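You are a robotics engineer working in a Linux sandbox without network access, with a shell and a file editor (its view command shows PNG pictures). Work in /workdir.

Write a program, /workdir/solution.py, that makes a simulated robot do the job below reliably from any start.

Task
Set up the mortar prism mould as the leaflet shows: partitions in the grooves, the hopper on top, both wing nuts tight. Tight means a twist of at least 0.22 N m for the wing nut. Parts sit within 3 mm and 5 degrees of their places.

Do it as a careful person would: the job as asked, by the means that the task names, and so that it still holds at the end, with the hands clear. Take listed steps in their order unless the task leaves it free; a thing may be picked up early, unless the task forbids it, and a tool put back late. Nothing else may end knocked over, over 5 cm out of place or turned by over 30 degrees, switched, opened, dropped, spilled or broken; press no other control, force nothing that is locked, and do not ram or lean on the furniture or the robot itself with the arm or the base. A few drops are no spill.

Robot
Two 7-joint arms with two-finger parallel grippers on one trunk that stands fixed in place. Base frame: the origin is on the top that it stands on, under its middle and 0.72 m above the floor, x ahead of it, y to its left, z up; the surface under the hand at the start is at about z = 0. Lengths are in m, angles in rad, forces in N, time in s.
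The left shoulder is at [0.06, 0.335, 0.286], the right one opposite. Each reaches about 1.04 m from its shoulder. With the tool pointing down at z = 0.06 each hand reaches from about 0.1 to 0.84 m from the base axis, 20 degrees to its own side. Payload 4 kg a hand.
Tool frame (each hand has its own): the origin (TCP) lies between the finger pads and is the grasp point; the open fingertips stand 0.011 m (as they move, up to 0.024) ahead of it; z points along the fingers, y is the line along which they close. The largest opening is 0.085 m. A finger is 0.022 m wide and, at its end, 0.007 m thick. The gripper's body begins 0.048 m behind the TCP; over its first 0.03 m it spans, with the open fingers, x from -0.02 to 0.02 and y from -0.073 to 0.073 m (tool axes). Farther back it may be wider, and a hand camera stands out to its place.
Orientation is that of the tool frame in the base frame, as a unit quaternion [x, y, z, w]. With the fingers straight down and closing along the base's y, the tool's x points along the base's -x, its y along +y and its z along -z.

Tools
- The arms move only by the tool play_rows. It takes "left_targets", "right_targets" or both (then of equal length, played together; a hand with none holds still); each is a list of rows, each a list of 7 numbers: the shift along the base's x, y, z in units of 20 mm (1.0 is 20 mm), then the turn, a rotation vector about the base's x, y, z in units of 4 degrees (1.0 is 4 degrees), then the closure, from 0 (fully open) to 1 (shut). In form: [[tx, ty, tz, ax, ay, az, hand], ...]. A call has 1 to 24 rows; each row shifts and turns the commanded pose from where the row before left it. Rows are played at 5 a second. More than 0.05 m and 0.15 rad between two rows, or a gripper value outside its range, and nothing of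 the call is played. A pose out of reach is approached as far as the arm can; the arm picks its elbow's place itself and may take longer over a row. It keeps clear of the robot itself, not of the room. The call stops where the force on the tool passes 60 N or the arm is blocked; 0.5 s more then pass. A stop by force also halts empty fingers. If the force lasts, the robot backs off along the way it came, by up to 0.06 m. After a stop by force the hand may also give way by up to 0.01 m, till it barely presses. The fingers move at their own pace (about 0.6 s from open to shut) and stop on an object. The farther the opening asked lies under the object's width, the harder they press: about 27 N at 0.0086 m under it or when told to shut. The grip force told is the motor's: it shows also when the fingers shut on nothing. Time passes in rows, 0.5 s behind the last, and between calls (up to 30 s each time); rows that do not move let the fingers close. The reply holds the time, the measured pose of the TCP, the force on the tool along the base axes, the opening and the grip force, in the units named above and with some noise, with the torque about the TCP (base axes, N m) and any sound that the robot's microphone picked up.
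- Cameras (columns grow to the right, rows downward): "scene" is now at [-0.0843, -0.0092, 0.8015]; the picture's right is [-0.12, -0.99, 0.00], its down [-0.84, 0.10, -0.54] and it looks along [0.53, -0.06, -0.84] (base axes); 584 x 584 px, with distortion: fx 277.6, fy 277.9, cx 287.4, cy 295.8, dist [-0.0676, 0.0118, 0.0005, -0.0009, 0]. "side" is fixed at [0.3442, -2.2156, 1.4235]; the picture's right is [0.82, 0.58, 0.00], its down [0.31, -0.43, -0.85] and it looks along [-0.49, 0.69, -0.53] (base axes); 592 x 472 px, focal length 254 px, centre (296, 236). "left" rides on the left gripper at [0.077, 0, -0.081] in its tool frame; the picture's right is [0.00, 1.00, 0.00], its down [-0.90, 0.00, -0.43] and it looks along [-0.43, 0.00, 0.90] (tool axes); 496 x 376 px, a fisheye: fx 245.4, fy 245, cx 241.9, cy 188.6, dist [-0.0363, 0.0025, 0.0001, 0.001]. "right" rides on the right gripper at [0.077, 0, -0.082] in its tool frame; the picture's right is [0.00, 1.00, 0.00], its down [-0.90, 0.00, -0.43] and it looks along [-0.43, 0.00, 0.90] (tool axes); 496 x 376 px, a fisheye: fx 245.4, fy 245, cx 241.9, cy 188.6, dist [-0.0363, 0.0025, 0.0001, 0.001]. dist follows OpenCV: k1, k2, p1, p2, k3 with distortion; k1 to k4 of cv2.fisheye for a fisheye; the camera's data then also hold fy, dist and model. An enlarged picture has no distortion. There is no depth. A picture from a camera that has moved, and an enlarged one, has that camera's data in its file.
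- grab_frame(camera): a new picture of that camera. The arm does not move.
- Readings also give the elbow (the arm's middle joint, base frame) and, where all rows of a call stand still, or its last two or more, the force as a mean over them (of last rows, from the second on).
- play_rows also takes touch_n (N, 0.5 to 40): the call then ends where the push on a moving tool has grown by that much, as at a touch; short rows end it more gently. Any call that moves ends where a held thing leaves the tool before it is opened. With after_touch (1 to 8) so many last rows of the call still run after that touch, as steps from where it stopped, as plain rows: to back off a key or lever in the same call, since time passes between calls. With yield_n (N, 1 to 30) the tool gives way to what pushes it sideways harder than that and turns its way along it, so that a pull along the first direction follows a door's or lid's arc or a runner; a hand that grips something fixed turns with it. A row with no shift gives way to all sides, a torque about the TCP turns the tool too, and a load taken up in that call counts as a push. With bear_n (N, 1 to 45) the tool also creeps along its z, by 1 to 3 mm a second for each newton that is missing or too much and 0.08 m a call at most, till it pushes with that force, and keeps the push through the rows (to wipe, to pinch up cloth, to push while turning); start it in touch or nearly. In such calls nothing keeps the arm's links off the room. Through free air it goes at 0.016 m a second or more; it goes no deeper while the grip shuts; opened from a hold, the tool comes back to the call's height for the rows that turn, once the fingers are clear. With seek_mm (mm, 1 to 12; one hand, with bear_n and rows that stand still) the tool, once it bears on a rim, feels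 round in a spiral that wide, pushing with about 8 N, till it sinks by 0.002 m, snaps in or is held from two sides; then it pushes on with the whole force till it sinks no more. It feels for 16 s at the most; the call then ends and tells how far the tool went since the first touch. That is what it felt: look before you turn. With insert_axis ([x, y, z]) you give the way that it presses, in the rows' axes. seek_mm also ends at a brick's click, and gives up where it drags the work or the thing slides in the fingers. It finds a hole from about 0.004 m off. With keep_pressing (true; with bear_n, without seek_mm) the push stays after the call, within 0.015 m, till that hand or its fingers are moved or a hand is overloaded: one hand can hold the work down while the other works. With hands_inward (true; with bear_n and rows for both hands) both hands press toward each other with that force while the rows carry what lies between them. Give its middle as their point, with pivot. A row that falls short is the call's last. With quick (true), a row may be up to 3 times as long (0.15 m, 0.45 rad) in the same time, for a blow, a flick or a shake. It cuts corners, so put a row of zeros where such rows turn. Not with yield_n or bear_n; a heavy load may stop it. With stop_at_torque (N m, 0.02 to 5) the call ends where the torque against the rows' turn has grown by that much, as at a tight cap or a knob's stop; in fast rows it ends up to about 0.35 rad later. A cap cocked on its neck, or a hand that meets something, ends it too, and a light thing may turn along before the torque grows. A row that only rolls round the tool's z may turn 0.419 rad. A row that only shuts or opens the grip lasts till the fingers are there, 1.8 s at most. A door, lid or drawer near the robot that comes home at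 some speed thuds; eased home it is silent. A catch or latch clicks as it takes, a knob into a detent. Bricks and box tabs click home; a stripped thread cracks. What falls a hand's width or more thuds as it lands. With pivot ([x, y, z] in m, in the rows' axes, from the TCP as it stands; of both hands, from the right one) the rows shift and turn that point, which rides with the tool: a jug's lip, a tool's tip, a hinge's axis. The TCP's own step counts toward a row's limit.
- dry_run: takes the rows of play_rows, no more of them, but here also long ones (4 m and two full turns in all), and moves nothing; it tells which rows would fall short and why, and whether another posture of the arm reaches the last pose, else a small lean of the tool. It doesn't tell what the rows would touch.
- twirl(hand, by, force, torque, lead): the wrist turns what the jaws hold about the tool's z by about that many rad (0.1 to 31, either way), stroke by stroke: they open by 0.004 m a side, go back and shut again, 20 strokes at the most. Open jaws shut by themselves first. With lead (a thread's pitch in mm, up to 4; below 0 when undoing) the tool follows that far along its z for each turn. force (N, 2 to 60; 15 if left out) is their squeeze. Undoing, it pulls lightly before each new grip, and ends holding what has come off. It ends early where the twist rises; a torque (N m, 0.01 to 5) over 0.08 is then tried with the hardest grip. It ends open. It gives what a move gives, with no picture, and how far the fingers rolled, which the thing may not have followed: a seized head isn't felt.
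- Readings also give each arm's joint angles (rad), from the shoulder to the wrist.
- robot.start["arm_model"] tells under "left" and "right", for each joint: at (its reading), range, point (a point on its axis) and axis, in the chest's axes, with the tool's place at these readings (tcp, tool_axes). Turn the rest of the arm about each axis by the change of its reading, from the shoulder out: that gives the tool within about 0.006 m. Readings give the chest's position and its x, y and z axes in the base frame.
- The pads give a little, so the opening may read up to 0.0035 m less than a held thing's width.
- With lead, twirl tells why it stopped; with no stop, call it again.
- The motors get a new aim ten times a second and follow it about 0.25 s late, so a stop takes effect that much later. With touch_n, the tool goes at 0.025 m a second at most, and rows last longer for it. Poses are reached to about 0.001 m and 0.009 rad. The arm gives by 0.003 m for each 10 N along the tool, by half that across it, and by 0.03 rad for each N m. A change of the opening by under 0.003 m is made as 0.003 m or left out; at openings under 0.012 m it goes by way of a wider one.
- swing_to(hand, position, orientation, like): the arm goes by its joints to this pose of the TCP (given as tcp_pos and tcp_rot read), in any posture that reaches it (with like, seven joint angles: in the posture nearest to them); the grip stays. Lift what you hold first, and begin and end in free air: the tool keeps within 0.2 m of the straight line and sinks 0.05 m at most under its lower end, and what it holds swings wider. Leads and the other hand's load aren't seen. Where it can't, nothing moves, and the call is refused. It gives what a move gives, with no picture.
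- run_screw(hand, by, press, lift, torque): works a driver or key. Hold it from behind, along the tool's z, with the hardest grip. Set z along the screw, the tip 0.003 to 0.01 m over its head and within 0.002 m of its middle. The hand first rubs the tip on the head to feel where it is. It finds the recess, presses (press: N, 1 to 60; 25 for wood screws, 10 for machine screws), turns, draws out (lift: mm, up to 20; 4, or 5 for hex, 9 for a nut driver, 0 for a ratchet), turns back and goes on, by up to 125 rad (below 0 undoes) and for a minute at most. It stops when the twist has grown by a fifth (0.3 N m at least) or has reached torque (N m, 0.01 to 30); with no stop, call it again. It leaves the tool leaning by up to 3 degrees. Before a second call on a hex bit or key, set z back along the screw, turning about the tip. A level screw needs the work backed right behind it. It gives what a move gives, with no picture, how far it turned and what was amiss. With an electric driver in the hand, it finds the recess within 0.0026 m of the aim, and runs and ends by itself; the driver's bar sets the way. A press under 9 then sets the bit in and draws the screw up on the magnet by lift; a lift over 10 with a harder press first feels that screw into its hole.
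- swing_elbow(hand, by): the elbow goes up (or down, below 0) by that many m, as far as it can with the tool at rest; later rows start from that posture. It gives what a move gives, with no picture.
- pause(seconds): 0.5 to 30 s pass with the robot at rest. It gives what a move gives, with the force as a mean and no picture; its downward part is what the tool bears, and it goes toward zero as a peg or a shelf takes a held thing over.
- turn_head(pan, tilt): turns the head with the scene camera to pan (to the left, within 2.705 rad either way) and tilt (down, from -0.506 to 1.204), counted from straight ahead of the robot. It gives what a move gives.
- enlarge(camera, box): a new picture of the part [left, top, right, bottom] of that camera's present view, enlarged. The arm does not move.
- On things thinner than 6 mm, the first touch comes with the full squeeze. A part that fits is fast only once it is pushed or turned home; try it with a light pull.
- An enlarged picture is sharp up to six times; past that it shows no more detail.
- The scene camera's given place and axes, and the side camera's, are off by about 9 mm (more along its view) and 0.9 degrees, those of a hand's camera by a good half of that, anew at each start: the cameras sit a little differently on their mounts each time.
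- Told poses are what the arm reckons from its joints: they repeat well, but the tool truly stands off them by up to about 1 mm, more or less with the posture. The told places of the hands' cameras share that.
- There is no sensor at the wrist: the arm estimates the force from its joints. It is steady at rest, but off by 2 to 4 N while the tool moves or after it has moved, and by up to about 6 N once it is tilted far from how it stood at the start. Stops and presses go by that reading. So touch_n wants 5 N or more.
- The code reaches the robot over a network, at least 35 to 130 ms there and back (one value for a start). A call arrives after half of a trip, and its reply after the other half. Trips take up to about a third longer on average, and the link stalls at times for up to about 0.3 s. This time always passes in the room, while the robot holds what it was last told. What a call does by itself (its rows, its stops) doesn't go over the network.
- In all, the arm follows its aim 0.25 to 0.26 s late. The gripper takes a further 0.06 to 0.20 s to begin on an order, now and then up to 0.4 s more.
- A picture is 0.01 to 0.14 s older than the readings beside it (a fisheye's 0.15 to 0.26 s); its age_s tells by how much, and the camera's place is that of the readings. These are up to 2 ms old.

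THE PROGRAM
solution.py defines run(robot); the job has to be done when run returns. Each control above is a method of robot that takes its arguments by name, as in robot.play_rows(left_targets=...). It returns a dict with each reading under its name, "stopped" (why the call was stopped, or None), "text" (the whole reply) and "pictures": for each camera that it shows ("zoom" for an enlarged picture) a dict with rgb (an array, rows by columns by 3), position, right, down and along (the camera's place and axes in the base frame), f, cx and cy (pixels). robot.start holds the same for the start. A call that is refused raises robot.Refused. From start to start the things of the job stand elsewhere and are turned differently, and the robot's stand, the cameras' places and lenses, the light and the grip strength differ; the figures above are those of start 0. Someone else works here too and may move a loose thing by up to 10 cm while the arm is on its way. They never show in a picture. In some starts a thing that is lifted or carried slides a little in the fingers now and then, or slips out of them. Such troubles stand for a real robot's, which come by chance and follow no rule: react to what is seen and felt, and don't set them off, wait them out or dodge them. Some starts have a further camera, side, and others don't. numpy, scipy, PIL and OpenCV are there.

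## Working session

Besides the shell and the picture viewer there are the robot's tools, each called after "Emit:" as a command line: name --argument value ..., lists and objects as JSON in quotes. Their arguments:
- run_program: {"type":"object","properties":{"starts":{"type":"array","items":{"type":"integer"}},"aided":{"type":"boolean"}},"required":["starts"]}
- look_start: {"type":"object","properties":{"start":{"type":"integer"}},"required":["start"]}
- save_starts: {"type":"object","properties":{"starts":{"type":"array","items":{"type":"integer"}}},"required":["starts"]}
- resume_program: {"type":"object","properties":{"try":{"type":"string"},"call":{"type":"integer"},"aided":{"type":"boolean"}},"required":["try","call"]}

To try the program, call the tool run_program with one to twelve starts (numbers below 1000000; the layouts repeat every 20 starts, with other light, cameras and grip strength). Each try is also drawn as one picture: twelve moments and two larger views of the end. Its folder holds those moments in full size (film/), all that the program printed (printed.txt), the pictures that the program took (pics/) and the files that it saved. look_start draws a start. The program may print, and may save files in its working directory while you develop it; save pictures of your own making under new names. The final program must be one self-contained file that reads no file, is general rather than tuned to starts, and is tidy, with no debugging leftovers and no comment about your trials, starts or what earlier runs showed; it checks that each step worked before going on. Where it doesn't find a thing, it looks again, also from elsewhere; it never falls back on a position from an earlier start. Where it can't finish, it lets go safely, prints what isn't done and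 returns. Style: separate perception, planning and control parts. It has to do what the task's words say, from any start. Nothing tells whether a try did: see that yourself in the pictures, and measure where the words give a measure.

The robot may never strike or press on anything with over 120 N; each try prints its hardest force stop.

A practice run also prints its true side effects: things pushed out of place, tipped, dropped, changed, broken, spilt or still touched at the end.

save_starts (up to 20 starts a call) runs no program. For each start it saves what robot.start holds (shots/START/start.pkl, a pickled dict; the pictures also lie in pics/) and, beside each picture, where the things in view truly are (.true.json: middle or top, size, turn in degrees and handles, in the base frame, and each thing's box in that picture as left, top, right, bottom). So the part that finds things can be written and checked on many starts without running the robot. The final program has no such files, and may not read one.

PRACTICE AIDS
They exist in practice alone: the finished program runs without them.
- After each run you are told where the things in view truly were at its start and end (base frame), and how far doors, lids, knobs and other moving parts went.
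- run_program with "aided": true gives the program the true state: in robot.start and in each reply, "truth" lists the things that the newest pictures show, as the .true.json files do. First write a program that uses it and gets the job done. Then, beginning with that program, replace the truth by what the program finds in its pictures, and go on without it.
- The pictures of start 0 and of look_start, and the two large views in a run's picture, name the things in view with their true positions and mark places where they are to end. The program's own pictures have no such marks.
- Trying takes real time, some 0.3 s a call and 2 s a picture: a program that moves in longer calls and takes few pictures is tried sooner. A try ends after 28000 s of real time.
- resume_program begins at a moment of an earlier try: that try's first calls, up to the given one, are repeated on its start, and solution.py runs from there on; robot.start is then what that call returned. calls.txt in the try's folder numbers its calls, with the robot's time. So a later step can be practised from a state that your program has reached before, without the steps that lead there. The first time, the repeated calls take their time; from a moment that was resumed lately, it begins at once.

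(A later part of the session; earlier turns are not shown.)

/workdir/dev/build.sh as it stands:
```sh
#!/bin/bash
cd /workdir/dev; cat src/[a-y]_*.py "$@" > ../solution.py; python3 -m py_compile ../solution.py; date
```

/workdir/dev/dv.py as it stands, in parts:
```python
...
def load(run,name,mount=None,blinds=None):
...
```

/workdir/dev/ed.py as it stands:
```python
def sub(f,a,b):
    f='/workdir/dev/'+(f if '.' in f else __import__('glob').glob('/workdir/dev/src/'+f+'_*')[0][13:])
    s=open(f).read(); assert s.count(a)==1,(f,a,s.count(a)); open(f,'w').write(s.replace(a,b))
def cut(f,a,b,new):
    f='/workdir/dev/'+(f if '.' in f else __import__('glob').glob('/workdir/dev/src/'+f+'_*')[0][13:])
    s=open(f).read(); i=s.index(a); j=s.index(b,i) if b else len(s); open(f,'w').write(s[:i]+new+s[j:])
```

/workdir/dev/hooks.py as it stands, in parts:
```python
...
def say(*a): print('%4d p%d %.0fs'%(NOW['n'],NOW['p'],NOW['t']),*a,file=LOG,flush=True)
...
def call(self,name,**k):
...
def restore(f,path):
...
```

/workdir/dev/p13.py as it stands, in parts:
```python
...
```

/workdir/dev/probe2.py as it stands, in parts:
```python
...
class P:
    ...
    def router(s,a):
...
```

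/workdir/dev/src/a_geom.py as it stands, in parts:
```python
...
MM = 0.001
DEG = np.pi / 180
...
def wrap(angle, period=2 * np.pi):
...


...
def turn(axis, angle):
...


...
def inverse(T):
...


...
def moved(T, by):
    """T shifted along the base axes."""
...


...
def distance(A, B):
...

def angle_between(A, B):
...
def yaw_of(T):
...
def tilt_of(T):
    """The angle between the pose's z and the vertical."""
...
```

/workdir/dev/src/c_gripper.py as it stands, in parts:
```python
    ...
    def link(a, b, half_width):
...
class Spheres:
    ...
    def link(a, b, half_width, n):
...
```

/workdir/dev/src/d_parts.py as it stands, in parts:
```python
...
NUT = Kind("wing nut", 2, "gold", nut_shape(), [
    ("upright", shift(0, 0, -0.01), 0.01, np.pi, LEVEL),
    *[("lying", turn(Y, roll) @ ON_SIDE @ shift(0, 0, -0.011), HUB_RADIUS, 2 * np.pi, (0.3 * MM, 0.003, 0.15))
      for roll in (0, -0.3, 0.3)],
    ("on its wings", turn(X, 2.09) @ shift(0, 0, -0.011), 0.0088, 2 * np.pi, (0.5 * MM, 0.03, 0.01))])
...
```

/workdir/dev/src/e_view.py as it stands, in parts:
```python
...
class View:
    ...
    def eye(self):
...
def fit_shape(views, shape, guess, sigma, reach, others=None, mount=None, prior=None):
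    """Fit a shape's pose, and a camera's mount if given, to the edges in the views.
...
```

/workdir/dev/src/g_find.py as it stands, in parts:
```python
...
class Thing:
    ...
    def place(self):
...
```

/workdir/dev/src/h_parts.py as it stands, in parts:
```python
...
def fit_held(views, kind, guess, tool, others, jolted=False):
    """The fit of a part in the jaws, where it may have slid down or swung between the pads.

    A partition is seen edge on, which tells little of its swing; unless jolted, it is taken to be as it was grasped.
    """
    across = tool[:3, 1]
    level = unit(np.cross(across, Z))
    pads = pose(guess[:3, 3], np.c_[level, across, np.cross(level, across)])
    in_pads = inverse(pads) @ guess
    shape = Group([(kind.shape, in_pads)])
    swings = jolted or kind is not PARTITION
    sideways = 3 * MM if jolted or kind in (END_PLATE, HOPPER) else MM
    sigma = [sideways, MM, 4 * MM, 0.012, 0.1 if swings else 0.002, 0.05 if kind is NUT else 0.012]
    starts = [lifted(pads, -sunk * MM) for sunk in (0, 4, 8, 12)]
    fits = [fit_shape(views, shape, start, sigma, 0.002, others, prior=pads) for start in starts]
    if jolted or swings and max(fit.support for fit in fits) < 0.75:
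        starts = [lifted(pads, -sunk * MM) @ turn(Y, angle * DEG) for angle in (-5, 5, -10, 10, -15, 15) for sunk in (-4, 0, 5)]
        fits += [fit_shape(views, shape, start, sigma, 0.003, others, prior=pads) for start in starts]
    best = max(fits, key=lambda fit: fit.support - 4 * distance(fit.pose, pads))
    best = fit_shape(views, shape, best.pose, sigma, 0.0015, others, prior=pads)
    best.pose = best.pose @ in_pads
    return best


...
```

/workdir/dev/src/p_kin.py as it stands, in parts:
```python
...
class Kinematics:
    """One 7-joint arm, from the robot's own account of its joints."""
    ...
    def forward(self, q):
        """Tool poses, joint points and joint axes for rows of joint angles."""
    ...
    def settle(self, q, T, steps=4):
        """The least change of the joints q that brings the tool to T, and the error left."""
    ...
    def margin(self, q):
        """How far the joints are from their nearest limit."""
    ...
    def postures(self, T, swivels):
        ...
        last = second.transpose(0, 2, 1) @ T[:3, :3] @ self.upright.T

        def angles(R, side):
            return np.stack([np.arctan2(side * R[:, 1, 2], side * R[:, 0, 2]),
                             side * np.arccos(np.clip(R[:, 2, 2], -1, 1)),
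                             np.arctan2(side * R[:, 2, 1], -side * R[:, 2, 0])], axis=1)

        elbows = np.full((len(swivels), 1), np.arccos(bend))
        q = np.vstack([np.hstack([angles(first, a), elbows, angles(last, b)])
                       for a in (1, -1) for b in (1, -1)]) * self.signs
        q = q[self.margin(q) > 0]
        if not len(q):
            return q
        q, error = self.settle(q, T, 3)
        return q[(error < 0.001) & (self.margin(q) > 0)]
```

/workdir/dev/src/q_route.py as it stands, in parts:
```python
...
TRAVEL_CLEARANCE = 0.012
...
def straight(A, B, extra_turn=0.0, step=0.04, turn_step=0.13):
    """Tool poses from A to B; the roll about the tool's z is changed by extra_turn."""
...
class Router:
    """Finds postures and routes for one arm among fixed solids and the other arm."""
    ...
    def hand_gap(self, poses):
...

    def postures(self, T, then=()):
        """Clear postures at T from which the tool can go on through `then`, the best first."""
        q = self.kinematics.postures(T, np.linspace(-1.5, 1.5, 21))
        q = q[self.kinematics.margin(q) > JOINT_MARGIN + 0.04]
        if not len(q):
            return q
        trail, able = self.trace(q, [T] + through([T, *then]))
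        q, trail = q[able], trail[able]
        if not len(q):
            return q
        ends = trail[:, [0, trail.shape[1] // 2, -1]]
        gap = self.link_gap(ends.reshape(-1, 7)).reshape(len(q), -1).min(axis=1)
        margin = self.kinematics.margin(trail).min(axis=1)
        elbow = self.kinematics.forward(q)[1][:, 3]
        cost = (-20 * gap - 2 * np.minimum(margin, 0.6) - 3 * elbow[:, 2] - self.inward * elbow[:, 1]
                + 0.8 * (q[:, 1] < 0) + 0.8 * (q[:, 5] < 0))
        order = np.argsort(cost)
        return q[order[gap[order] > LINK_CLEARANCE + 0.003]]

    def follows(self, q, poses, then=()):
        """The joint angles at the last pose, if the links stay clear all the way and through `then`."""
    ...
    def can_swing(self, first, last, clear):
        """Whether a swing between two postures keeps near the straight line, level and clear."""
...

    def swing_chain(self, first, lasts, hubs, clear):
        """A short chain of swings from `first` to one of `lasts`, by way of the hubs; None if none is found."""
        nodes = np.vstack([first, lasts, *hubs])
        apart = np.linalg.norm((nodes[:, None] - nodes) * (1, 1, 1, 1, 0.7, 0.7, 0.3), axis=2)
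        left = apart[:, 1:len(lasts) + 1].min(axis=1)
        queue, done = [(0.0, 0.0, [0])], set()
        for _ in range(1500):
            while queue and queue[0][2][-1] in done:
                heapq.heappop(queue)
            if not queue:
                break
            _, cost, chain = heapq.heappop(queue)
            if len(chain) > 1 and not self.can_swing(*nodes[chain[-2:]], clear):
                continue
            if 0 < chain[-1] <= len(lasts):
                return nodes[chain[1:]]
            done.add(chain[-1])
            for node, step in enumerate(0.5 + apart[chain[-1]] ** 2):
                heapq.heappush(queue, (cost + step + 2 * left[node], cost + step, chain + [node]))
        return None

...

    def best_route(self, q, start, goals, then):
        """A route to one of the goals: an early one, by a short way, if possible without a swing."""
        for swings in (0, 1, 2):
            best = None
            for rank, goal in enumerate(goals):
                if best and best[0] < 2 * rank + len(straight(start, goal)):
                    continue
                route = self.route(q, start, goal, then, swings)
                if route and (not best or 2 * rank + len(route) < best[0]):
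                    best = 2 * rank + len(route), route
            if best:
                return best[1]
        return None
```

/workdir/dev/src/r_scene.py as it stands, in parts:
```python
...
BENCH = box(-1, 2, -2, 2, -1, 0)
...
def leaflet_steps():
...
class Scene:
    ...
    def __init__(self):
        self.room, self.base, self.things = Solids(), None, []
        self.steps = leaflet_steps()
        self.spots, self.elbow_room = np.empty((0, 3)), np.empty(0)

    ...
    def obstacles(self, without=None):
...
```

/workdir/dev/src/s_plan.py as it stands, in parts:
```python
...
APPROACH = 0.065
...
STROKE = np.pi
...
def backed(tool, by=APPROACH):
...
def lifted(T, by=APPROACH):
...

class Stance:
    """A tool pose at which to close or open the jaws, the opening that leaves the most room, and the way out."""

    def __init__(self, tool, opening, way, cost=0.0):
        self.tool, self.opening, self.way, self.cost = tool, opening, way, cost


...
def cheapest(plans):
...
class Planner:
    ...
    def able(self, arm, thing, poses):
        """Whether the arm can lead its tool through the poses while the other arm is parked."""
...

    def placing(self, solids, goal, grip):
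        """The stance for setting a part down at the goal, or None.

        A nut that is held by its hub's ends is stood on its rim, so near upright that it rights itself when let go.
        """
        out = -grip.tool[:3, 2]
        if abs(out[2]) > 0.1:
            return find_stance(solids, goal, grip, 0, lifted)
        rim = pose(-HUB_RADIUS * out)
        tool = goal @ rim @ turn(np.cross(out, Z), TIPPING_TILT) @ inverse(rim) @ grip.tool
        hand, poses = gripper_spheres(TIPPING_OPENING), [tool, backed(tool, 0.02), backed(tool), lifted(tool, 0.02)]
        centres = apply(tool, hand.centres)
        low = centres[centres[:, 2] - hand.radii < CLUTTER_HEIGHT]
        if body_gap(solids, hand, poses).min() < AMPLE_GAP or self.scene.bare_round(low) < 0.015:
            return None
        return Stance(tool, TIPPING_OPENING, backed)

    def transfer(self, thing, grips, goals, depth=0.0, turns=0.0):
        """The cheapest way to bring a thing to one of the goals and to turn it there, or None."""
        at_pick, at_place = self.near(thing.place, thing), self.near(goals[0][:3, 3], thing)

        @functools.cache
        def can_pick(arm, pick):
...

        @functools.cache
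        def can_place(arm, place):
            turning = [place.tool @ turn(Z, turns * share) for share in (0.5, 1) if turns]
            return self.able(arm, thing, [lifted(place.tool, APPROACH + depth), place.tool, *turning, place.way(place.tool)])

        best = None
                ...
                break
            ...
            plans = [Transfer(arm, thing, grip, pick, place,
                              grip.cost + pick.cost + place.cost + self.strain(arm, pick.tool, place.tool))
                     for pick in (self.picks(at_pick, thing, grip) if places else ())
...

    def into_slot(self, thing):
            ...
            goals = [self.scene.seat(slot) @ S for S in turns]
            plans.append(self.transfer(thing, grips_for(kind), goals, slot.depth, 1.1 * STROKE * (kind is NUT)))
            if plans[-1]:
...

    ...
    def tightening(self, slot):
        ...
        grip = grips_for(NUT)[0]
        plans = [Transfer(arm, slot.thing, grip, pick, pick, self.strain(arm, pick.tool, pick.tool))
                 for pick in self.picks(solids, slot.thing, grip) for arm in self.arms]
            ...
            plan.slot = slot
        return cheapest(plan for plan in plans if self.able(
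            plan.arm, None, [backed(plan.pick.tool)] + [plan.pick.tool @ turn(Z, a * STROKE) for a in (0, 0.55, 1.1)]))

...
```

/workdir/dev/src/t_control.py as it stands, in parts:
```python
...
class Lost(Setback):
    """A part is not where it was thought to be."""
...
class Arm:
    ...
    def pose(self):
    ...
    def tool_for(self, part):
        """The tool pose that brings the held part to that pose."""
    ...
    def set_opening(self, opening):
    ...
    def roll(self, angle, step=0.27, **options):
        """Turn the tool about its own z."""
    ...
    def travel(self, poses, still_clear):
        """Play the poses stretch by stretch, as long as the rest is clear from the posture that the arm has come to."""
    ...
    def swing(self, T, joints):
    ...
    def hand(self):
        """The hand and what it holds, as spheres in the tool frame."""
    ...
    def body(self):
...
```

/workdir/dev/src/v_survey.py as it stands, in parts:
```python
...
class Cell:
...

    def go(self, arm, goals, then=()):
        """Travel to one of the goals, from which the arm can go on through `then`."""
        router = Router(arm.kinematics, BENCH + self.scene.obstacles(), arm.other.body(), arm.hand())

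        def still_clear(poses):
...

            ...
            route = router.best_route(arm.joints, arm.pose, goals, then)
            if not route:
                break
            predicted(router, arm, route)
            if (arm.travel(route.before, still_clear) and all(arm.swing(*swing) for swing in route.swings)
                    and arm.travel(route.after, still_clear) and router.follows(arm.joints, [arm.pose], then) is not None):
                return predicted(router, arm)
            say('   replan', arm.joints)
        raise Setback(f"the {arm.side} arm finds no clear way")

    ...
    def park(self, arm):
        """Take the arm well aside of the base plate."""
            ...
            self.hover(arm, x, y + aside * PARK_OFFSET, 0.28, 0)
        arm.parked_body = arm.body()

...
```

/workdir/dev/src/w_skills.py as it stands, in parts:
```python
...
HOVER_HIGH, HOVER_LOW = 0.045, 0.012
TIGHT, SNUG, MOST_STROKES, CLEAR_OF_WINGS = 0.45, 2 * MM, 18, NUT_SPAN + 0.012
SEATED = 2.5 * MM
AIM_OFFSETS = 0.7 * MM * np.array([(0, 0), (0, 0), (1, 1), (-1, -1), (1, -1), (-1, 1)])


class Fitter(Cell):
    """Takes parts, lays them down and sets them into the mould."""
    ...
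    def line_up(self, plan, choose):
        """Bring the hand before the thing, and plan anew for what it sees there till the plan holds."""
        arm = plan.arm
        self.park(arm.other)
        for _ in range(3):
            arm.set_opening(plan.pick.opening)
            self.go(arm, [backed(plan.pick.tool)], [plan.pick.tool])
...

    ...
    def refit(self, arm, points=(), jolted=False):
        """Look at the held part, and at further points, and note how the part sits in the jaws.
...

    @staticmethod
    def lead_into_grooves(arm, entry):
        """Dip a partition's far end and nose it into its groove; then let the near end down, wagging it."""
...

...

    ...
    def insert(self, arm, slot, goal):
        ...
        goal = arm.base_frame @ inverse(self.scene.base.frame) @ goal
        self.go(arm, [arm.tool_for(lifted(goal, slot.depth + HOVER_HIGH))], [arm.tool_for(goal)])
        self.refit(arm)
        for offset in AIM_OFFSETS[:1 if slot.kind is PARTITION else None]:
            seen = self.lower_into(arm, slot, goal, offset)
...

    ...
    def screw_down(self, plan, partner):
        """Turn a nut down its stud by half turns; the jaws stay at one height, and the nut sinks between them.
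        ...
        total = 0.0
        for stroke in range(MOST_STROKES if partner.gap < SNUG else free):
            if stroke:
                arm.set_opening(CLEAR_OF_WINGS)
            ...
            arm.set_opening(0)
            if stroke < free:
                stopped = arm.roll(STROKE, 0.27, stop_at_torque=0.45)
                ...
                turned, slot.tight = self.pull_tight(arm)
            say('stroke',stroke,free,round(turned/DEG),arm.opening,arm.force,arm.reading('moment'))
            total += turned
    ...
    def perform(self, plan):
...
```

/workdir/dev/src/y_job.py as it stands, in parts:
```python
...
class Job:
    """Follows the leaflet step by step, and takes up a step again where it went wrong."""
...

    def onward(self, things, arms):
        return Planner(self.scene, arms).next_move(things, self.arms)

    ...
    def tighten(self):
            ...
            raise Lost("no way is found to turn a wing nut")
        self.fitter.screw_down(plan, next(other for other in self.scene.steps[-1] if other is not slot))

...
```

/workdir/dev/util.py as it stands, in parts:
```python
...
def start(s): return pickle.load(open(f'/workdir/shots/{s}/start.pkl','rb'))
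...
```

```bash
cd /workdir/dev && export OMP_NUM_THREADS=1 && cat > ik1.py <<'E'
from vw import *
def records(pattern):
    for f in sorted(glob.glob(f'/workdir/runs/{pattern}/trails.pkl')):
        s=int(f.split('start')[1].split('/')[0]); st=start(s%20)
        chest = pose(st["chest position"], np.array(st["chest axes"]).T)
        K={side:Kinematics(st['arm_model'][side],chest) for side in ('left','right')}
        R=[]
        with open(f,'rb') as h:
            while True:
                try: R.append(pickle.load(h))
                except Exception: break
        for side in K:
            r=[x for x in R if x[0]==side]
            for a,b in zip(r,r[1:]):
                if distance(a[3][-1],b[2])<0.003 and angle_between(a[3][-1],b[2])<0.03: yield side,K[side],a[1],a[2],a[3],b[1]
def null(K,q):
    now,points,axes=K.forward(q[None]); J=np.concatenate([np.cross(axes, now[:, None, :3, 3] - points), axes], axis=2)[0].T
    return np.linalg.svd(J)[2][-1]
if __name__=='__main__':
    D=[]
    for side,K,q0,T0,poses,q1 in records('04[05]*'):
        q=q0[None]; off=inverse(T0)@K.forward(q)[0][0]; F=[]; n0=None
        for T in poses:
            qn,_=K.settle(q,T@off,3); n=null(K,qn[0]); n=n if n0 is None or n@n0>0 else -n; n0=n
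            F.append((n,qn[0],qn[0]-q[0])); q=qn
        D.append((side,F,n0@(q1-q[0]),np.linalg.norm(q1-q[0]-n0*(n0@(q1-q[0])))))
    pickle.dump(D,open('/tmp/D.pkl','wb')); print(len(D),K.limits)
    d=np.array([x[2] for x in D]); print(np.percentile(abs(d),[50,75,90,97,99,100]))
E
python3 ik1.py
```

```text
1876 [[-3.0543  3.0543]
 [-2.1991  2.1991]
 [-3.0543  3.0543]
 [ 0.0349  2.5307]
 [-3.0543  3.0543]
 [-2.042   2.042 ]
 [-3.0543  3.0543]]
[0.0091 0.0202 0.0391 0.0834 0.1528 1.9739]
```

```bash
cd /workdir/dev && export OMP_NUM_THREADS=1 && cat > /tmp/x.py <<'E'
from vw import *
D=pickle.load(open('/tmp/D.pkl','rb'))
for x in sorted(D,key=lambda x:-abs(x[2]))[:22]:
    print(x[0],len(x[1]),'%.2f'%x[2],x[1][0][1].round(1),x[1][-1][1].round(1),(x[1][-1][0]*np.sign(x[2])).round(1))
lim=np.array([3.0543,2.1991,3.0543,2.53,3.0543,2.042,3.0543])
for side in ('left','right'):
  E=[x for x in D if x[0]==side and abs(x[2])<0.25 and max(abs(f[1][6]) for f in x[1])<2.7]
  for name,feat in dict(pull=lambda n,q,dq:np.r_[n*q,n],weights=lambda n,q,dq:n*dq,both=lambda n,q,dq:np.r_[n*q,n,n*dq],
       speed=lambda n,q,dq:np.r_[n*q,n]*np.linalg.norm(dq)).items():
    A=np.array([sum(feat(*f) for f in x[1]) for x in E]); b=np.array([x[2] for x in E])
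    w=np.linalg.solve(A.T@A+1e-3*np.eye(A.shape[1]),A.T@b); print(side,name,len(E),b.std().round(4),(b-A@w).std().round(4),w.round(3))
E
python3 - < /tmp/x.py
```

```text
left 9 1.97 [ 0.1  0.8 -1.2  1.9  0.9  1.1  3.1] [ 0.6  0.5 -0.3  1.9  0.3  0.8  0.5] [ 0.4 -0.1  0.6  0.  -0.4 -0.1  0.4]
right 9 -1.16 [ 1.2  0.6  0.4  1.7 -0.3  0.9 -2.2] [ 0.7  0.6 -0.4  1.7  0.3  0.9  0.4] [-0.4  0.1 -0.6 -0.   0.5  0.1 -0.4]
right 9 -1.11 [ 0.4  0.3 -0.4  1.9  0.3  1.1  0.7] [-0.6  0.2 -0.3  1.9  0.1  1.1  2.7] [-0.6  0.1 -0.7 -0.   0.2  0.  -0.2]
left 12 -0.92 [ 1.   0.5  0.2  1.9 -0.1  0.8  1.1] [ 0.4  0.6 -0.6  1.9  0.4  0.8  3.5] [-0.4  0.2 -0.6 -0.   0.5  0.1 -0.4]
right 9 -0.80 [0.6 0.4 0.3 2.1 0.5 0.8 0.9] [-0.1  0.2  0.2  1.9  0.   1.   2.7] [-0.6  0.  -0.7 -0.   0.2  0.  -0.2]
left 9 -0.68 [ 1.2  0.4  0.8  2.3  0.5  0.5 -1.7] [-0.2  0.5  0.4  2.2  0.2  0.8  0.1] [-0.5 -0.1 -0.7 -0.   0.4  0.1 -0.4]
right 5 -0.30 [ 0.7  0.9  2.2  2.  -0.7  1.8 -1.4] [ 1.1  1.   2.3  2.  -0.7  1.9 -1.4] [ 0.4 -0.4 -0.3  0.   0.1 -0.5 -0.5]
right 5 0.29 [-1.1  1.3 -2.1  2.   1.1  1.9  2.1] [-0.7  1.1 -2.   2.1  1.   1.7  1.7] [-0.3 -0.5  0.4 -0.  -0.2 -0.6  0.4]
right 9 -0.25 [ 1.6  0.3  1.3  1.8 -0.3  1.3 -0.3] [ 1.8 -0.2  1.3  2.   0.2  1.2 -0.6] [-0.5  0.4 -0.   0.  -0.4 -0.1  0.6]
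right 5 0.25 [ 0.8  0.2  1.4  2.  -0.2  1.1 -2.4] [ 1.5  0.1  1.4  2.1 -0.1  1.1 -2.8] [ 0.4  0.3  0.7  0.  -0.3  0.1  0.4]
right 7 -0.25 [-0.7  0.5 -1.3  1.6  0.5  1.4  2.5] [-1.7  0.4 -1.6  1.9  0.4  1.3  2.9] [ 0.1  0.5 -0.4  0.   0.4  0.2 -0.6]
right 7 -0.24 [-0.7  0.5 -1.3  1.6  0.5  1.4  2.5] [-1.6  0.5 -1.7  1.9  0.5  1.4  2.9] [ 0.2  0.5 -0.3  0.   0.4  0.3 -0.6]
right 5 -0.23 [ 1.2  1.1  2.1  2.1 -0.9  1.7 -2.1] [ 1.4  1.3  2.   1.8 -1.2  1.9 -2.6] [ 0.2 -0.4 -0.5  0.   0.3 -0.6 -0.3]
left 2 0.20 [ 0.2  0.3 -0.   2.3 -0.2  0.5 -0.1] [ 0.4  0.3  0.   2.3 -0.   0.6 -0.3] [ 0.5 -0.   0.7  0.  -0.4  0.   0.4]
right 9 -0.20 [-0.4  0.5 -1.1  2.3  0.7  0.7 -0.4] [-0.5  1.1 -1.7  2.3  1.1  1.4  2.2] [ 0.1  0.5 -0.4  0.   0.2  0.6 -0.3]
right 7 -0.19 [ 0.6  0.8  2.1  1.9 -0.7  1.7 -0.8] [ 0.5  1.   2.2  1.9 -0.8  1.9 -1.4] [ 0.3 -0.4 -0.4  0.   0.2 -0.5 -0.5]
left 9 -0.19 [ 0.3 -0.1  0.4  2.   0.   1.2 -1.8] [ 0.4 -0.1  0.4  2.   0.   1.2 -0.9] [ 0.7 -0.   0.7  0.   0.1  0.  -0.1]
left 6 -0.16 [ 1.1 -0.   0.7  2.   0.   1.2 -0.3] [ 0.9 -0.1  1.1  2.   0.1  1.2  0.2] [ 0.7 -0.1  0.6  0.   0.2  0.  -0.2]
left 9 -0.15 [-0.   0.  -0.5  1.9  0.   1.3  0.1] [-0.   0.1 -0.6  1.8  0.1  1.3  1. ] [-0.7  0.1 -0.7 -0.   0.1  0.  -0.1]
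left 9 0.15 [ 2.1  0.   2.3  1.9 -0.   1.3 -0.8] [ 2.2  0.   2.3  1.9 -0.   1.3  0.1] [-0.7  0.1 -0.7  0.  -0.1  0.   0.1]
left 5 -0.15 [ 0.6 -0.   0.4  2.   0.   1.2  2.7] [ 0.8  0.1  0.1  1.8 -0.   1.2  2.5] [ 0.6 -0.   0.7  0.  -0.1  0.   0.1]
left 9 -0.14 [-0.   0.1 -0.5  1.9  0.   1.2  0.2] [ 0.   0.1 -0.6  1.9  0.1  1.2  1.1] [-0.6  0.1 -0.7 -0.   0.1  0.  -0.1]
left pull 956 0.0286 0.028 [-0.001  0.    -0.002 -0.009 -0.    -0.007 -0.     0.003  0.006 -0.002 -0.034 -0.005  0.007 -0.004]
left weights 956 0.0286 0.0272 [-0.344 -0.237 -0.368 -0.941 -0.39  -0.481 -0.37 ]
left both 956 0.0286 0.0267 [-0.001 -0.002 -0.001  0.005 -0.001 -0.003  0.     0.003  0.006 -0.001 -0.066 -0.004  0.005 -0.003 -0.334 -0.235 -0.35  -0.936 -0.377 -0.464 -0.359]
left speed 956 0.0286 0.0279 [-0.004  0.049 -0.019  0.019  0.007 -0.102 -0.     0.022  0.034 -0.013 -0.322 -0.05   0.091 -0.043]
right pull 779 0.0269 0.0252 [-0.003  0.006 -0.001 -0.111 -0.012 -0.034 -0.001  0.004  0.004 -0.004  0.237 -0.006  0.047 -0.004]
right weights 779 0.0269 0.0247 [-0.346 -0.286 -0.345 -0.96  -0.333 -0.385 -0.351]
right both 779 0.0269 0.0233 [-0.002  0.004 -0.001 -0.115 -0.01  -0.031 -0.     0.006  0.003 -0.004  0.182 -0.007  0.043 -0.004 -0.327 -0.277 -0.328 -0.772 -0.315 -0.368 -0.334]
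right speed 779 0.0269 0.0241 [-0.027  0.05  -0.016 -0.248 -0.117 -0.324 -0.008  0.037  0.045 -0.04   0.8   -0.06   0.457 -0.03 ]
```

```bash
cd /workdir/dev && cat > /tmp/e.py <<'E'
from ed import *
sub('p','''        q = np.vstack([np.hstack([angles(first, a), elbows, angles(last, b)])
                       for a in (1, -1) for b in (1, -1)]) * self.signs''','''        q = np.vstack([np.hstack([angles(first, side), elbows, angles(last, 1)]) for side in (1, -1)]) * self.signs''')
sub('q','''        margin = self.kinematics.margin(trail).min(axis=1)
        elbow = self.kinematics.forward(q)[1][:, 3]
        cost = (-20 * gap - 2 * np.minimum(margin, 0.6) - 3 * elbow[:, 2] - self.inward * elbow[:, 1]
                + 0.8 * (q[:, 1] < 0) + 0.8 * (q[:, 5] < 0))
        order = np.argsort(cost)
''','''        order = np.argsort(self.awkwardness(q) - 20 * gap - 2 * np.minimum(self.kinematics.margin(trail).min(axis=1), 0.6))
''')
sub('q','''    def postures(self, T, then=()):''','''    def awkwardness(self, q):
        """Least for an elbow that is high and inward, with shoulder and wrist bent the usual way."""
        elbow = self.kinematics.forward(q)[1][:, 3]
        return -3 * elbow[:, 2] - self.inward * elbow[:, 1] + 0.8 * (q[:, 1] < 0) + 0.8 * (q[:, 5] < 0)

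    def postures(self, T, then=()):''')
sub('q','''    def swing_chain(''','''    def easier_posture(self, q, T):
        """A much less awkward posture for the same tool pose, to which the arm can swing; or None."""
        limit = self.awkwardness(q[None])[0] - 0.35
        return next((other for other in self.postures(T)[:8] if self.awkwardness(other[None])[0] < limit
                     and self.can_swing(q, other, lambda tools: self.hand_gap(tools).min() > 2 * TRAVEL_CLEARANCE)), None)

    def swing_chain(''')
sub('v','''        router = Router(arm.kinematics, BENCH + self.scene.obstacles(), arm.other.body(), arm.hand())
''','''        router = self.router(arm)
''')
sub('v','''    def go(self, arm''','''    def router(self, arm):
        return Router(arm.kinematics, BENCH + self.scene.obstacles(), arm.other.body(), arm.hand())

    def ease(self, arm):
        """Swing the elbow back where it has wandered to an awkward place."""
        joints = self.router(arm).easier_posture(arm.joints, arm.pose)
        if joints is not None:
            say('  ease',arm.joints.round(1))
            arm.swing(arm.pose, joints)

    def go(self, arm''')
sub('v','''        arm.parked_body = arm.body()''','''        self.ease(arm)
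        arm.parked_body = arm.body()''')
sub('w','''        self.park(arm.other)
        for _ in range(3):''','''        self.park(arm.other)
        self.ease(arm)
        for _ in range(3):''')
sub('w','''        self.go(arm, [arm.tool_for(lifted(goal, slot.depth + HOVER_HIGH))], [arm.tool_for(goal)])
        self.refit(arm)
        for offset''','''        tool = arm.tool_for(goal)
        self.go(arm, [lifted(tool, slot.depth + HOVER_HIGH)], [tool, *stroke(tool) * (slot.kind is NUT)])
        self.refit(arm)
        for offset''')
sub('w','''        self.park(arm.other)
        arm.set_opening(CLEAR_OF_WINGS)
        self.go(arm, [backed(tool)], [tool @ turn(Z, share * STROKE) for share in (0, 0.5, 1)])''','''        self.park(arm.other)
        arm.set_opening(CLEAR_OF_WINGS)
        self.go(arm, [backed(tool)], [tool, *stroke(tool)])''')
sub('w','for stroke in range(MOST_STROKES if partner.gap < SNUG else free):\n            if stroke:','for count in range(MOST_STROKES if partner.gap < SNUG else free):\n            if count:')
sub('w','if stroke < free:','if count < free:')
sub('w',"say('stroke',stroke,","say('stroke',count,")
sub('s','''class Stance:''','''def stroke(tool):
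    """The poses through which the tool turns a nut, with some to spare."""
    return [tool @ turn(Z, share * STROKE) for share in (0.55, 1.1)]


class Stance:''')
sub('s','depth=0.0, turns=0.0):','depth=0.0, turning=False):')
sub('s','''            turning = [place.tool @ turn(Z, turns * share) for share in (0.5, 1) if turns]
            return self.able(arm, thing, [lifted(place.tool, APPROACH + depth), place.tool, *turning, place.way(place.tool)])''','''            then = stroke(place.tool) if turning else [place.way(place.tool)]
            return self.able(arm, thing, [lifted(place.tool, APPROACH + depth), place.tool, *then])''')
sub('s','slot.depth, 1.1 * STROKE * (kind is NUT))','slot.depth, kind is NUT)')
sub('s','''        return cheapest(plan for plan in plans if self.able(
            plan.arm, None, [backed(plan.pick.tool)] + [plan.pick.tool @ turn(Z, a * STROKE) for a in (0, 0.55, 1.1)]))''','''        return cheapest(p for p in plans if self.able(p.arm, None, [backed(p.pick.tool), p.pick.tool, *stroke(p.pick.tool)]))''')
sub('h','''    fits = [fit_shape(views, shape, start, sigma, 0.002, others, prior=pads) for start in starts]
''','''    if kind is NUT and tilt_of(guess) < 0.2:
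        starts += [start @ turn(Z, yaw * DEG) for start in starts for yaw in (-22, 22)]
        sigma[5] = 0.3
    fits = [fit_shape(views, shape, start, sigma, 0.002, others, prior=pads) for start in starts]
''')
E
python3 - < /tmp/e.py; cat both.sh t7.py; ./build.sh hooks.py p13.py
```

```text
(python3 $1 0 1 2 3 4 5 6 7 8 9 > /tmp/a.txt 2>&1 &  python3 $1 10 11 12 13 14 15 16 17 18 19 > /tmp/b.txt 2>&1; wait); cat /tmp/a.txt /tmp/b.txt
from dv import *
from t2 import FakeLink
import sys,os
def cell(s):
    d=survey(s); st=start(s); L=FakeLink(st); arms=[Arm(L,h) for h in('left','right')]; arms[0].other,arms[1].other=arms[1],arms[0]
    sc=Scene(); sc.base=Thing(BASE,BASE.rests[0],d['base']); vs=d['views'][2:]
    f=f'/tmp/scene{s}.pkl'
    if not os.path.exists(f):
        m=BenchMap(vs); sc.room=m.room().grown(0.005); th=find_parts(vs,sc.base,sc.fixed(),sc.wanted())
        sp=m.elbow_room(union(t.solids for t in th if t.kind in(HOPPER,SLEEVE,NUT)))
        pickle.dump((sc.room.__dict__,[(PARTS.index(t.kind),t.kind.rests.index(t.rest),t.frame,t.score,t.ground) for t in th],sp),open(f,'wb'))
    r,th,sp=pickle.load(open(f,'rb')); sc.room=Solids(**r); sc.things=[Thing(PARTS[a],PARTS[a].rests[b],*c) for a,b,*c in th]; sc.spots,sc.elbow_room=sp
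    for a,sg in zip(arms,(1,-1)):
        T=flat_pose(sc.base.place[0],sc.base.place[1]+sg*.4,.3,0)@DOWN
        q=Router(a.kinematics,sc.room,Spheres([(9,9,9)],0),gripper_spheres(.085)).postures(T)[0]
        c,r,_=link_spheres(a.kinematics,q[None]); a.parked_body=Spheres(c[0],r)+gripper_spheres(.085).at(T)
    return sc,arms
def desc(p):
    g=p.grip; pit=np.arcsin(g.contact[0,2])/DEG; roll=np.arcsin(p.pick.tool[2,1])/DEG
    return ('st(%.2f,%.2f)'%tuple(p.result.place[:2]) if p.result else '')+'%s%s'%(p.thing.kind.name[0],p.arm.side[0].upper())+(' p%.0f'%pit)*int(abs(pit)>1)+(' r%.0f'%roll)*int(abs(roll)>4)+(' b')*int(g.bite in(.014,.01) and p.thing.kind is not NUT)+(' x')*int(abs(g.contact[0,3])>.001)+(' c%.1f'%p.cost)*int(p.cost>3.5)
if __name__=='__main__':
  for s in map(int,sys.argv[1:]):
    sc,arms=cell(s); P=Planner(sc,arms); out=[]; t0=time.time()
    for t in list(sc.things):
        if t.kind in (SLEEVE,NUT) and not Planner(sc.when_due(t.kind),arms).graspable(t,2.5):
            p=P.staging(t,arms); out.append('early '+(desc(p) if p else 'NONE'))
            if p: sc.replace(t,p.result)
    for kind in PARTS:
        while sc.vacant(kind):
            cand=[t for t in sc.things if t.kind is kind]
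            p=cheapest(P.into_slot(t) for t in cand) or next((p for p in (P.staging(t,arms) for t in cand if t.rest.name!='flat') if p),None)
            if not p: out.append('NONE '+kind.name); sc.replace(cand[0]); sl=sc.vacant(kind)[0]; sl.thing=standing(kind,sc.seat(sl)); continue
            out.append(desc(p)); sc.replace(p.thing,p.result)
            if not p.result: p.slot.thing=standing(kind,sc.seat(p.slot))
    print(s,'%.0fs'%(time.time()-t0),'|'.join(out),flush=True)
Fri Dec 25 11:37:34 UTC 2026
```

Emit:
resume_program --try "040_start2" --call 376 --aided true

```text
start 2: the program ran to its end; ended at 546 s after 16 calls; force stops 0; side effects: none; picture: runs/046_start2/film.png
truly, at the start (base frame, m): partition plate middle [0.39, 0.392, 0.02], turned 168.0 degrees; partition plate middle [0.518, 0.228, 0.02], turned -91.0 degrees; partition plate middle [0.338, 0.23, 0.025], turned 0.0 degrees; partition plate middle [0.338, 0.186, 0.025], turned 0.0 degrees; grooved end plate middle [0.338, 0.142, 0.025], turned -90.0 degrees; grooved end plate middle [0.338, 0.098, 0.025], turned -90.0 degrees; filling hopper middle [0.352, -0.32, 0.014], turned -3.0 degrees; clamp sleeve middle [0.446, -0.208, 0.013], turned 89.0 degrees; clamp sleeve middle [0.45, -0.09, 0.013], turned 137.0 degrees; wing nut middle [0.462, 0.064, 0.009], turned -98.0 degrees; wing nut middle [0.452, -0.025, 0.009], turned -73.0 degrees; leaflet middle [0.644, -0.101, 0.133], turned -89.0 degrees
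truly, at the end (base frame, m): partition plate middle [0.409, -0.093, 0.032], turned 90.0 degrees; partition plate middle [0.358, -0.093, 0.032], turned -90.0 degrees; partition plate middle [0.258, -0.093, 0.032], turned -90.0 degrees; partition plate middle [0.308, -0.093, 0.032], turned -90.0 degrees; grooved end plate middle [0.334, -0.005, 0.032], turned 90.0 degrees; grooved end plate middle [0.333, -0.179, 0.032], turned -90.0 degrees; filling hopper middle [0.333, -0.091, 0.066], turned 90.0 degrees; clamp sleeve middle [0.334, 0.036, 0.071], turned 119.0 degrees; clamp sleeve middle [0.333, -0.219, 0.071], turned 136.0 degrees; wing nut middle [0.498, -0.206, 0.013], turned -165.0 degrees; wing nut middle [0.494, -0.128, 0.013], turned -158.0 degrees; leaflet middle [0.644, -0.101, 0.133], turned -89.0 degrees; steel roller middle [0.451, -0.555, 0.021], turned -90.0 degrees; steel roller middle [0.295, -0.555, 0.021], turned -90.0 degrees; steel roller middle [0.451, -0.617, 0.021], turned -90.0 degrees
```

```bash
cd /workdir/dev && grep -v 'mould\|seated' ../runs/046_start2/log.txt | cut -c1-150 | head -130
```

```text
 377 p0 0s ----
 377 p0 0s   ease [ 0.2 -0.   0.1  2.   0.   1.2 -0.1]
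 378 p0 528s   swing left [0.3323 0.3074 0.2793] [ 1.7  0.3  2.   2.  -0.3  1.3  0.4]
 384 p1 537s  see wing nut upright (0.4963 -0.2094 0.0100) -5 s0.90 was [  -0.7    2.3   -0.     0.    -0.  -177. ]
 384 p1 537s PLAN right slot pitch0 roll0 bite10 open34 c1.5
 389 p1 544s   grasp w=0.0180 28.9
 390 p1 546s   ! play_rows stopped in row 4 (right hand): the held thing left the tool; the commanded pose is now the measured one
 390 p1 546s Traceback (most recent call last):
  File "solution.py", line 2594, in run
    _run(robot); say('END')
    ~~~~^^^^^^^
  File "solution.py", line 2504, in run
    Job(robot).run()
    ~~~~~~~~~~~~~~^^
  File "solution.py", line 2611, in jrun
    if self.scene.open_slots(): self.advance()
                                ~~~~~~~~~~~~^^
  File "solution.py", line 2481, in advance
    self.move(lying or things, self.onward)
    ~~~~~~~~~^^^^^^^^^^^^^^^^^^^^^^^^^^^^^^
  File "solution.py", line 2587, in move
    def move(self,*a): checkpoint(self.fitter); say('----'); _move(self,*a)
                                                             ~~~~~^^^^^^^^^
  File "solution.py", line 2445, in move
    self.fitter.perform(plan)
    ~~~~~~~~~~~~~~~~~~~^^^^^^
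  File "solution.py", line 2413, in perform
    self.take(plan)
    ~~~~~~~~~^^^^^^
  File "solution.py", line 2222, in take
    if arm.move(lifted(plan.pick.tool, 0.02), 0.005, touch_n=17) or arm.move(lifted(plan.pick.tool)):
       ~~~~~~~~^^^^^^^^^^^^^^^^^^^^^^^^^^^^^^^^^^^^^^^^^^^^^^^^^
  File "solution.py", line 1981, in move
    return self.play(straight(self.pose, goal, step=step), **options)
           ~~~~~~~~~^^^^^^^^^^^^^^^^^^^^^^^^^^^^^^^^^^^^^^^^^^^^^^^^^
  File "solution.py", line 1964, in play
    stopped = self.order("play_rows", **{f"{self.side}_targets": self.rows_to(part)}, **options)
  File "solution.py", line 1955, in order
    raise Lost(f"the {name} slipped out of the jaws")
<run_path>.Lost: the wing nut slipped out of the jaws
```

```bash
cd /workdir/dev && cat > p13.py <<'E'
LIMIT=1250
_jrun=Job.run
def jrun(self):
    f=self.fitter; restore(f,'/workdir/runs/040_start2/state0377.pkl'); self.surveyed=True
    f.first_look=lambda: None
    _pt=Fitter.pull_tight
    def pt(arm):
        r=_pt(arm); y0=yaw_of(arm.pose)
        if r[1]:
            for k in range(10):
                tr=[x['yaw'] for x in f.link.call('grab_frame',camera='scene')['truth'] if 'nut' in x['name'] and np.linalg.norm(x['centre']-arm.pose[:3,3])<.05]
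                say('more',round(wrap(y0-yaw_of(arm.pose))/DEG,1),arm.opening,arm.twist,tr)
                if arm.twist>1.0: break
                arm.roll(0.04)
        return r
    f.pull_tight=pt
    _jrun(self)
Job.run=jrun
E
./build.sh hooks.py p13.py
```

```text
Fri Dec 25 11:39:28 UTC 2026
```

Emit:
resume_program --try "040_start2" --call 376 --aided true

```text
start 2: the program ran to its end; ended at 754 s after 125 calls; force stops 0; side effects: none; picture: runs/047_start2/film.png
truly, at the start (base frame, m): partition plate middle [0.39, 0.392, 0.02], turned 168.0 degrees; partition plate middle [0.518, 0.228, 0.02], turned -91.0 degrees; partition plate middle [0.338, 0.23, 0.025], turned 0.0 degrees; partition plate middle [0.338, 0.186, 0.025], turned 0.0 degrees; grooved end plate middle [0.338, 0.142, 0.025], turned -90.0 degrees; grooved end plate middle [0.338, 0.098, 0.025], turned -90.0 degrees; filling hopper middle [0.352, -0.32, 0.014], turned -3.0 degrees; clamp sleeve middle [0.446, -0.208, 0.013], turned 89.0 degrees; clamp sleeve middle [0.45, -0.09, 0.013], turned 137.0 degrees; wing nut middle [0.462, 0.064, 0.009], turned -98.0 degrees; wing nut middle [0.452, -0.025, 0.009], turned -73.0 degrees; leaflet middle [0.644, -0.101, 0.133], turned -89.0 degrees
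truly, at the end (base frame, m): partition plate middle [0.409, -0.093, 0.032], turned 90.0 degrees; partition plate middle [0.358, -0.093, 0.032], turned -90.0 degrees; partition plate middle [0.258, -0.093, 0.032], turned -90.0 degrees; partition plate middle [0.308, -0.093, 0.032], turned -90.0 degrees; grooved end plate middle [0.334, -0.005, 0.032], turned 90.0 degrees; grooved end plate middle [0.333, -0.179, 0.032], turned -90.0 degrees; filling hopper middle [0.333, -0.091, 0.066], turned 90.0 degrees; clamp sleeve middle [0.334, 0.036, 0.071], turned 119.0 degrees; clamp sleeve middle [0.333, -0.219, 0.071], turned 136.0 degrees; wing nut middle [0.333, -0.22, 0.103], turned 1.0 degrees; wing nut middle [0.333, 0.036, 0.098], turned -119.0 degrees; steel roller middle [0.295, -0.555, 0.021], turned -90.0 degrees; steel roller middle [0.295, -0.617, 0.021], turned -90.0 degrees; steel roller middle [0.451, -0.555, 0.021], turned -90.0 degrees; steel roller middle [0.451, -0.617, 0.021], turned -90.0 degrees; steel roller middle [0.295, -0.679, 0.021], turned -90.0 degrees
```

```bash
cd /workdir/dev && grep -v 'mould\|seated' ../runs/047_start2/log.txt | cut -c1-140 | head -150
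```

```text
 377 p0 0s ----
 377 p0 0s   ease [ 0.2 -0.   0.1  2.   0.   1.2 -0.1]
 378 p0 528s   swing left [0.3325 0.3074 0.2794] [ 1.7  0.3  2.   2.  -0.3  1.3  0.4]
 384 p1 537s  see wing nut upright (0.4963 -0.2091 0.0100) -5 s0.89 was [  -0.6    2.    -0.     0.    -0.  -176.9]
 384 p1 537s PLAN right slot pitch0 roll0 bite10 open34 c1.5
 389 p1 544s   grasp w=0.0180 28.5
 394 p2 551s   held [ 0.1 -0.  -0.3  0.  -0.7 -0. ] 0.98 145
 397 p3 553s   held [-0.5 -0.1 -0.   0.1  0.   0. ] 0.97 144
 399 p3 555s   lowered [ 0.2 -0.3  0.3 -0.1  0.5  0.2] [ 1.  -1.6 -0.2]
 400 p3 561s started [ 0.3325 -0.2203  0.119 ] 0.018 [-6.1 -2.3 -2.1] [0.41, 0.01, -0.04]
 405 p4 565s   misfit wing nut [-0.69   -0.0878 -0.6256] 0.9
 405 p4 565s ----
 411 p5 573s  see wing nut upright (0.4956 -0.1278 0.0100) 22 s0.87 was [   1.9    4.4   -0.     0.     0.  -175.8]
 411 p5 573s PLAN right slot pitch0 roll-0 bite10 open34 c2.0
 416 p5 580s   grasp w=0.0180 28.8
 420 p5 601s   swing right [0.3332 0.0352 0.1999] [ 0.5  0.5 -0.6  1.6  0.3  1.1  2.7]
 423 p6 603s   held [ 0.5  0.6 -0.6  0.1  0.2 -0.4] 0.93 144
 426 p7 605s   held [-0.  -0.1  0.3  0.1 -0.2  0.1] 0.97 143
 428 p7 608s   lowered [-0.5  0.3  1.3  0.2 -0.1  0.4] [-0.4 -0.4  2. ]
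 429 p7 613s started [0.3317 0.0343 0.1189] 0.0177 [-4.2 -2.6 -1.7] [-0.01, -0.1, 0.06]
 434 p8 617s   misfit wing nut [-0.3133 -0.2277 -0.2884] 0.3
 439 p8 632s   swing left [0.331  0.0354 0.1997] [ 1.3  0.4  0.7  1.8 -0.3  1.  -1.2]
 442 p9 633s   misfit wing nut [-0.2878 -0.2385 -0.3833] 0.6
 446 p9 641s stroke 0 9 180 0.018 [0.3 2.5 0.5] [0.26, -0.19, 0.1]
 450 p9 651s stroke 1 9 180 0.0168 [ 1.2  3.1 -0.5] [0.17, -0.25, 0.01]
 454 p9 661s stroke 2 9 180 0.0165 [9.3 6.3 1.3] [0.33, -0.31, -0.04]
 458 p9 671s stroke 3 9 180 0.0168 [12.5  8.8  0.4] [0.42, -0.27, -0.19]
 462 p9 681s stroke 4 9 180 0.0168 [10.9  9.5  0.6] [0.49, -0.32, 0.0]
 466 p9 690s stroke 5 9 180 0.0168 [13.2  9.3 -0.9] [0.57, -0.07, 0.17]
 470 p9 700s stroke 6 9 180 0.0168 [10.6  9.6 -0.9] [0.28, -0.3, 0.02]
 474 p9 711s stroke 7 9 180 0.0168 [10.2  9.9 -1.2] [0.21, -0.16, -0.1]
 478 p9 720s stroke 8 9 180 0.0168 [ 9.8  8.8 -0.7] [0.18, -0.37, -0.04]
 483 p10 725s   misfit wing nut [ 0.5954  0.3512 -6.5856] 0.2
 484 p11 725s      truth [([0.333, -0.22, 0.103], 1.0, 0), ([0.333, 0.036, 0.098], -119.0, 0)] 
 485 p12 725s      truth [([0.334, 0.036, 0.071], 119.0, 0), ([0.333, -0.219, 0.071], 136.0, 0)] 
 489 p12 732s   ease [-0.1 -0.  -0.1  2.   0.   1.2 -0.1]
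 490 p12 738s   swing left [0.3324 0.3073 0.2797] [ 1.7  0.3  2.   2.  -0.3  1.3  0.4]
 493 p12 743s    replan [ 0.679  0.15   0.351  2.161 -0.075  0.853 -0.264]
 493 p12 743s SETBACK Setback('the right arm finds no clear way')
 494 p12 745s SETBACK Setback('the right arm finds no clear way')
 495 p12 746s SETBACK Setback('the right arm finds no clear way')
 496 p12 748s SETBACK Setback('the right arm finds no clear way')
 497 p12 750s SETBACK Setback('the right arm finds no clear way')
 499 p12 754s END
```

```bash
cd /workdir/dev && export OMP_NUM_THREADS=1 && python3 t9.py 047_start2; python3 t9.py 040_start16
```

```text
right [ 0.681  0.147  0.351  2.162 -0.073  0.852 -0.265] [ 332.8  -220.9   182.7  -179.88   -1.62    0.9 ] [array([ 332.84, -219.93,  182.77,  179.76,    1.76,   -1.31])] [array([ 331.9 , -220.2 ,  117.78,  179.76,    1.76,   -1.31]), array([ 331.9 , -220.2 ,  117.78,  117.72, -135.13,   -0.58]), array([ 331.9 , -220.2 ,  117.78,  -26.3 , -177.27,    0.55])]
hand gaps [0.05 0.05] link [0.05]
1 [[ 1.3069  0.2383  1.1141  2.1724 -0.273   0.8964 -0.008 ]] [0.05]
0 None 0.4997568130493164
1 None 0.32250285148620605
2 None 0.15221428871154785
left [-0.044  0.791 -0.073  1.792  0.246  1.379  2.375] [ 307.3   391.7   106.     39.45 -131.21  -32.73] [array([325.73,  -6.01, 114.98, 171.6 ,  -0.34,  54.11])] [array([325.73,  -6.01,  55.68, 171.6 ,  -0.34,  54.11])]
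hand gaps [-0.0097  0.0226] link [0.0214]
15 [[ 1.0968  0.5436 -0.2866  2.1587  1.2757  0.7789 -2.4277]
 [ 0.9115  0.5963 -0.5464  2.1521  1.3469  0.9222 -2.4797]
 [ 0.7672  0.6704 -0.7666  2.1474  1.4046  1.0675 -2.5159]
 [ 0.6623  0.7584 -0.949   2.1442  1.4528  1.2127 -2.5413]] [0.0403 0.0403 0.0403 0.0403]
0 None 0.051779747009277344
1 None 0.165024995803833
2 None 0.16649413108825684
```

```bash
cd /workdir/dev && cat > /tmp/e.py <<'E'
from ed import *
cut('s','''    @staticmethod
    def strain''','    def placing(','''    def strain(self, arm, pick, place, turning=False):
        """The cost of reaching far, of turning the wrist far or near to its limit, and of doing again what went wrong."""
        shoulder = arm.kinematics.shoulder
        rolls = [wrap(yaw_of(T) - np.arctan2(*(T[:2, 3] - shoulder[:2])[::-1])) for T in (pick, place)]
        reach = sum(np.linalg.norm(T[:2, 3] - shoulder[:2]) for T in (pick, place))
        at_hand = distance(backed(pick), arm.pose) < 0.03 and angle_between(pick, arm.pose) < 0.2
        wrist = 0.15 * abs(rolls[0] - rolls[1]) + 0.1 * sum(np.abs(rolls)) + turning * abs(wrap(rolls[1] - STROKE / 2))
        failed = sum((plan.arm is arm) + 2 * (angle_between(plan.pick.tool, pick) < 0.15)
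                     for plan in self.scene.failures if distance(plan.pick.tool, pick) < 0.03)
        return 2 * reach + wrist + failed - 0.5 * at_hand

''')
sub('s','self.strain(arm, pick.tool, place.tool))','self.strain(arm, pick.tool, place.tool, turning))')
sub('s','self.strain(arm, pick.tool, pick.tool))','self.strain(arm, pick.tool, pick.tool, True))')
sub('r','''        self.steps = leaflet_steps()
''','''        self.steps, self.failures = leaflet_steps(), []
''')
sub('q','''    def best_route(''','''    def way_out(self, q, start):
        """A short move that takes the hand clear of what it stands close to, or None."""
        gap = self.hand_gap([start])[0]
        moves = [straight(start, moved(start, turn(Z, bearing)[:3, :3] @ (0.04, 0, 0.02)), step=0.01)
                 for bearing in np.arange(12) * np.pi / 6]
        moves = [poses for poses in moves if self.hand_gap(poses).min() > gap and self.follows(q, poses) is not None]
        return max(moves, key=lambda poses: self.hand_gap(poses).sum(), default=None) if gap < TRAVEL_CLEARANCE else None

    def best_route(''')
sub('v','''            if not route:
                break
''','''            if not route:
                way_out = router.way_out(arm.joints, arm.pose)
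                if not way_out:
                    break
                arm.travel(way_out, still_clear)
                continue
''')
sub('w','''            if count < free:
                stopped = arm.roll(STROKE, 0.27, stop_at_torque=0.45)
                turned = STROKE
''','''            if count < free:
                stopped = arm.roll(STROKE, 0.27, stop_at_torque=0.45)
                turned = STROKE
                tool = moved(tool, GIVE / 2 * arm.force * (1, 1, 0))
''')
sub('w',"say('stroke',count,free,","say('stroke',count,free,(arm.pose[:3,3]-stance.tool[:3,3])*1e3,")
sub('w','SEATED = 2.5 * MM\n','SEATED = 2.5 * MM\nGIVE = 0.15 * MM  # how far the arm gives sideways for each newton\n')
cut('y','    def move(self','    def onward','''    @contextlib.contextmanager
    def attempting(self, plan):
        """Note a plan that goes wrong, so that another is preferred next time."""
        try:
            yield
        except Setback:
            self.scene.failures.append(plan)
            raise

    def move(self, things, choose):
        plan = choose(things, self.arms)
        if not plan:
            raise Lost("no part for this step can be found and taken")
        with self.attempting(plan):
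            plan = self.fitter.line_up(plan, lambda thing, arms: choose([thing], arms))
            if plan:
                self.fitter.perform(plan)

''')
sub('y','''        self.fitter.screw_down(plan, next(other for other in self.scene.steps[-1] if other is not slot))''','''        with self.attempting(plan):
            self.fitter.screw_down(plan, next(other for other in self.scene.steps[-1] if other is not slot))''')
E
python3 - < /tmp/e.py; ./build.sh hooks.py p13.py
```

```text
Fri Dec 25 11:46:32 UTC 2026
```

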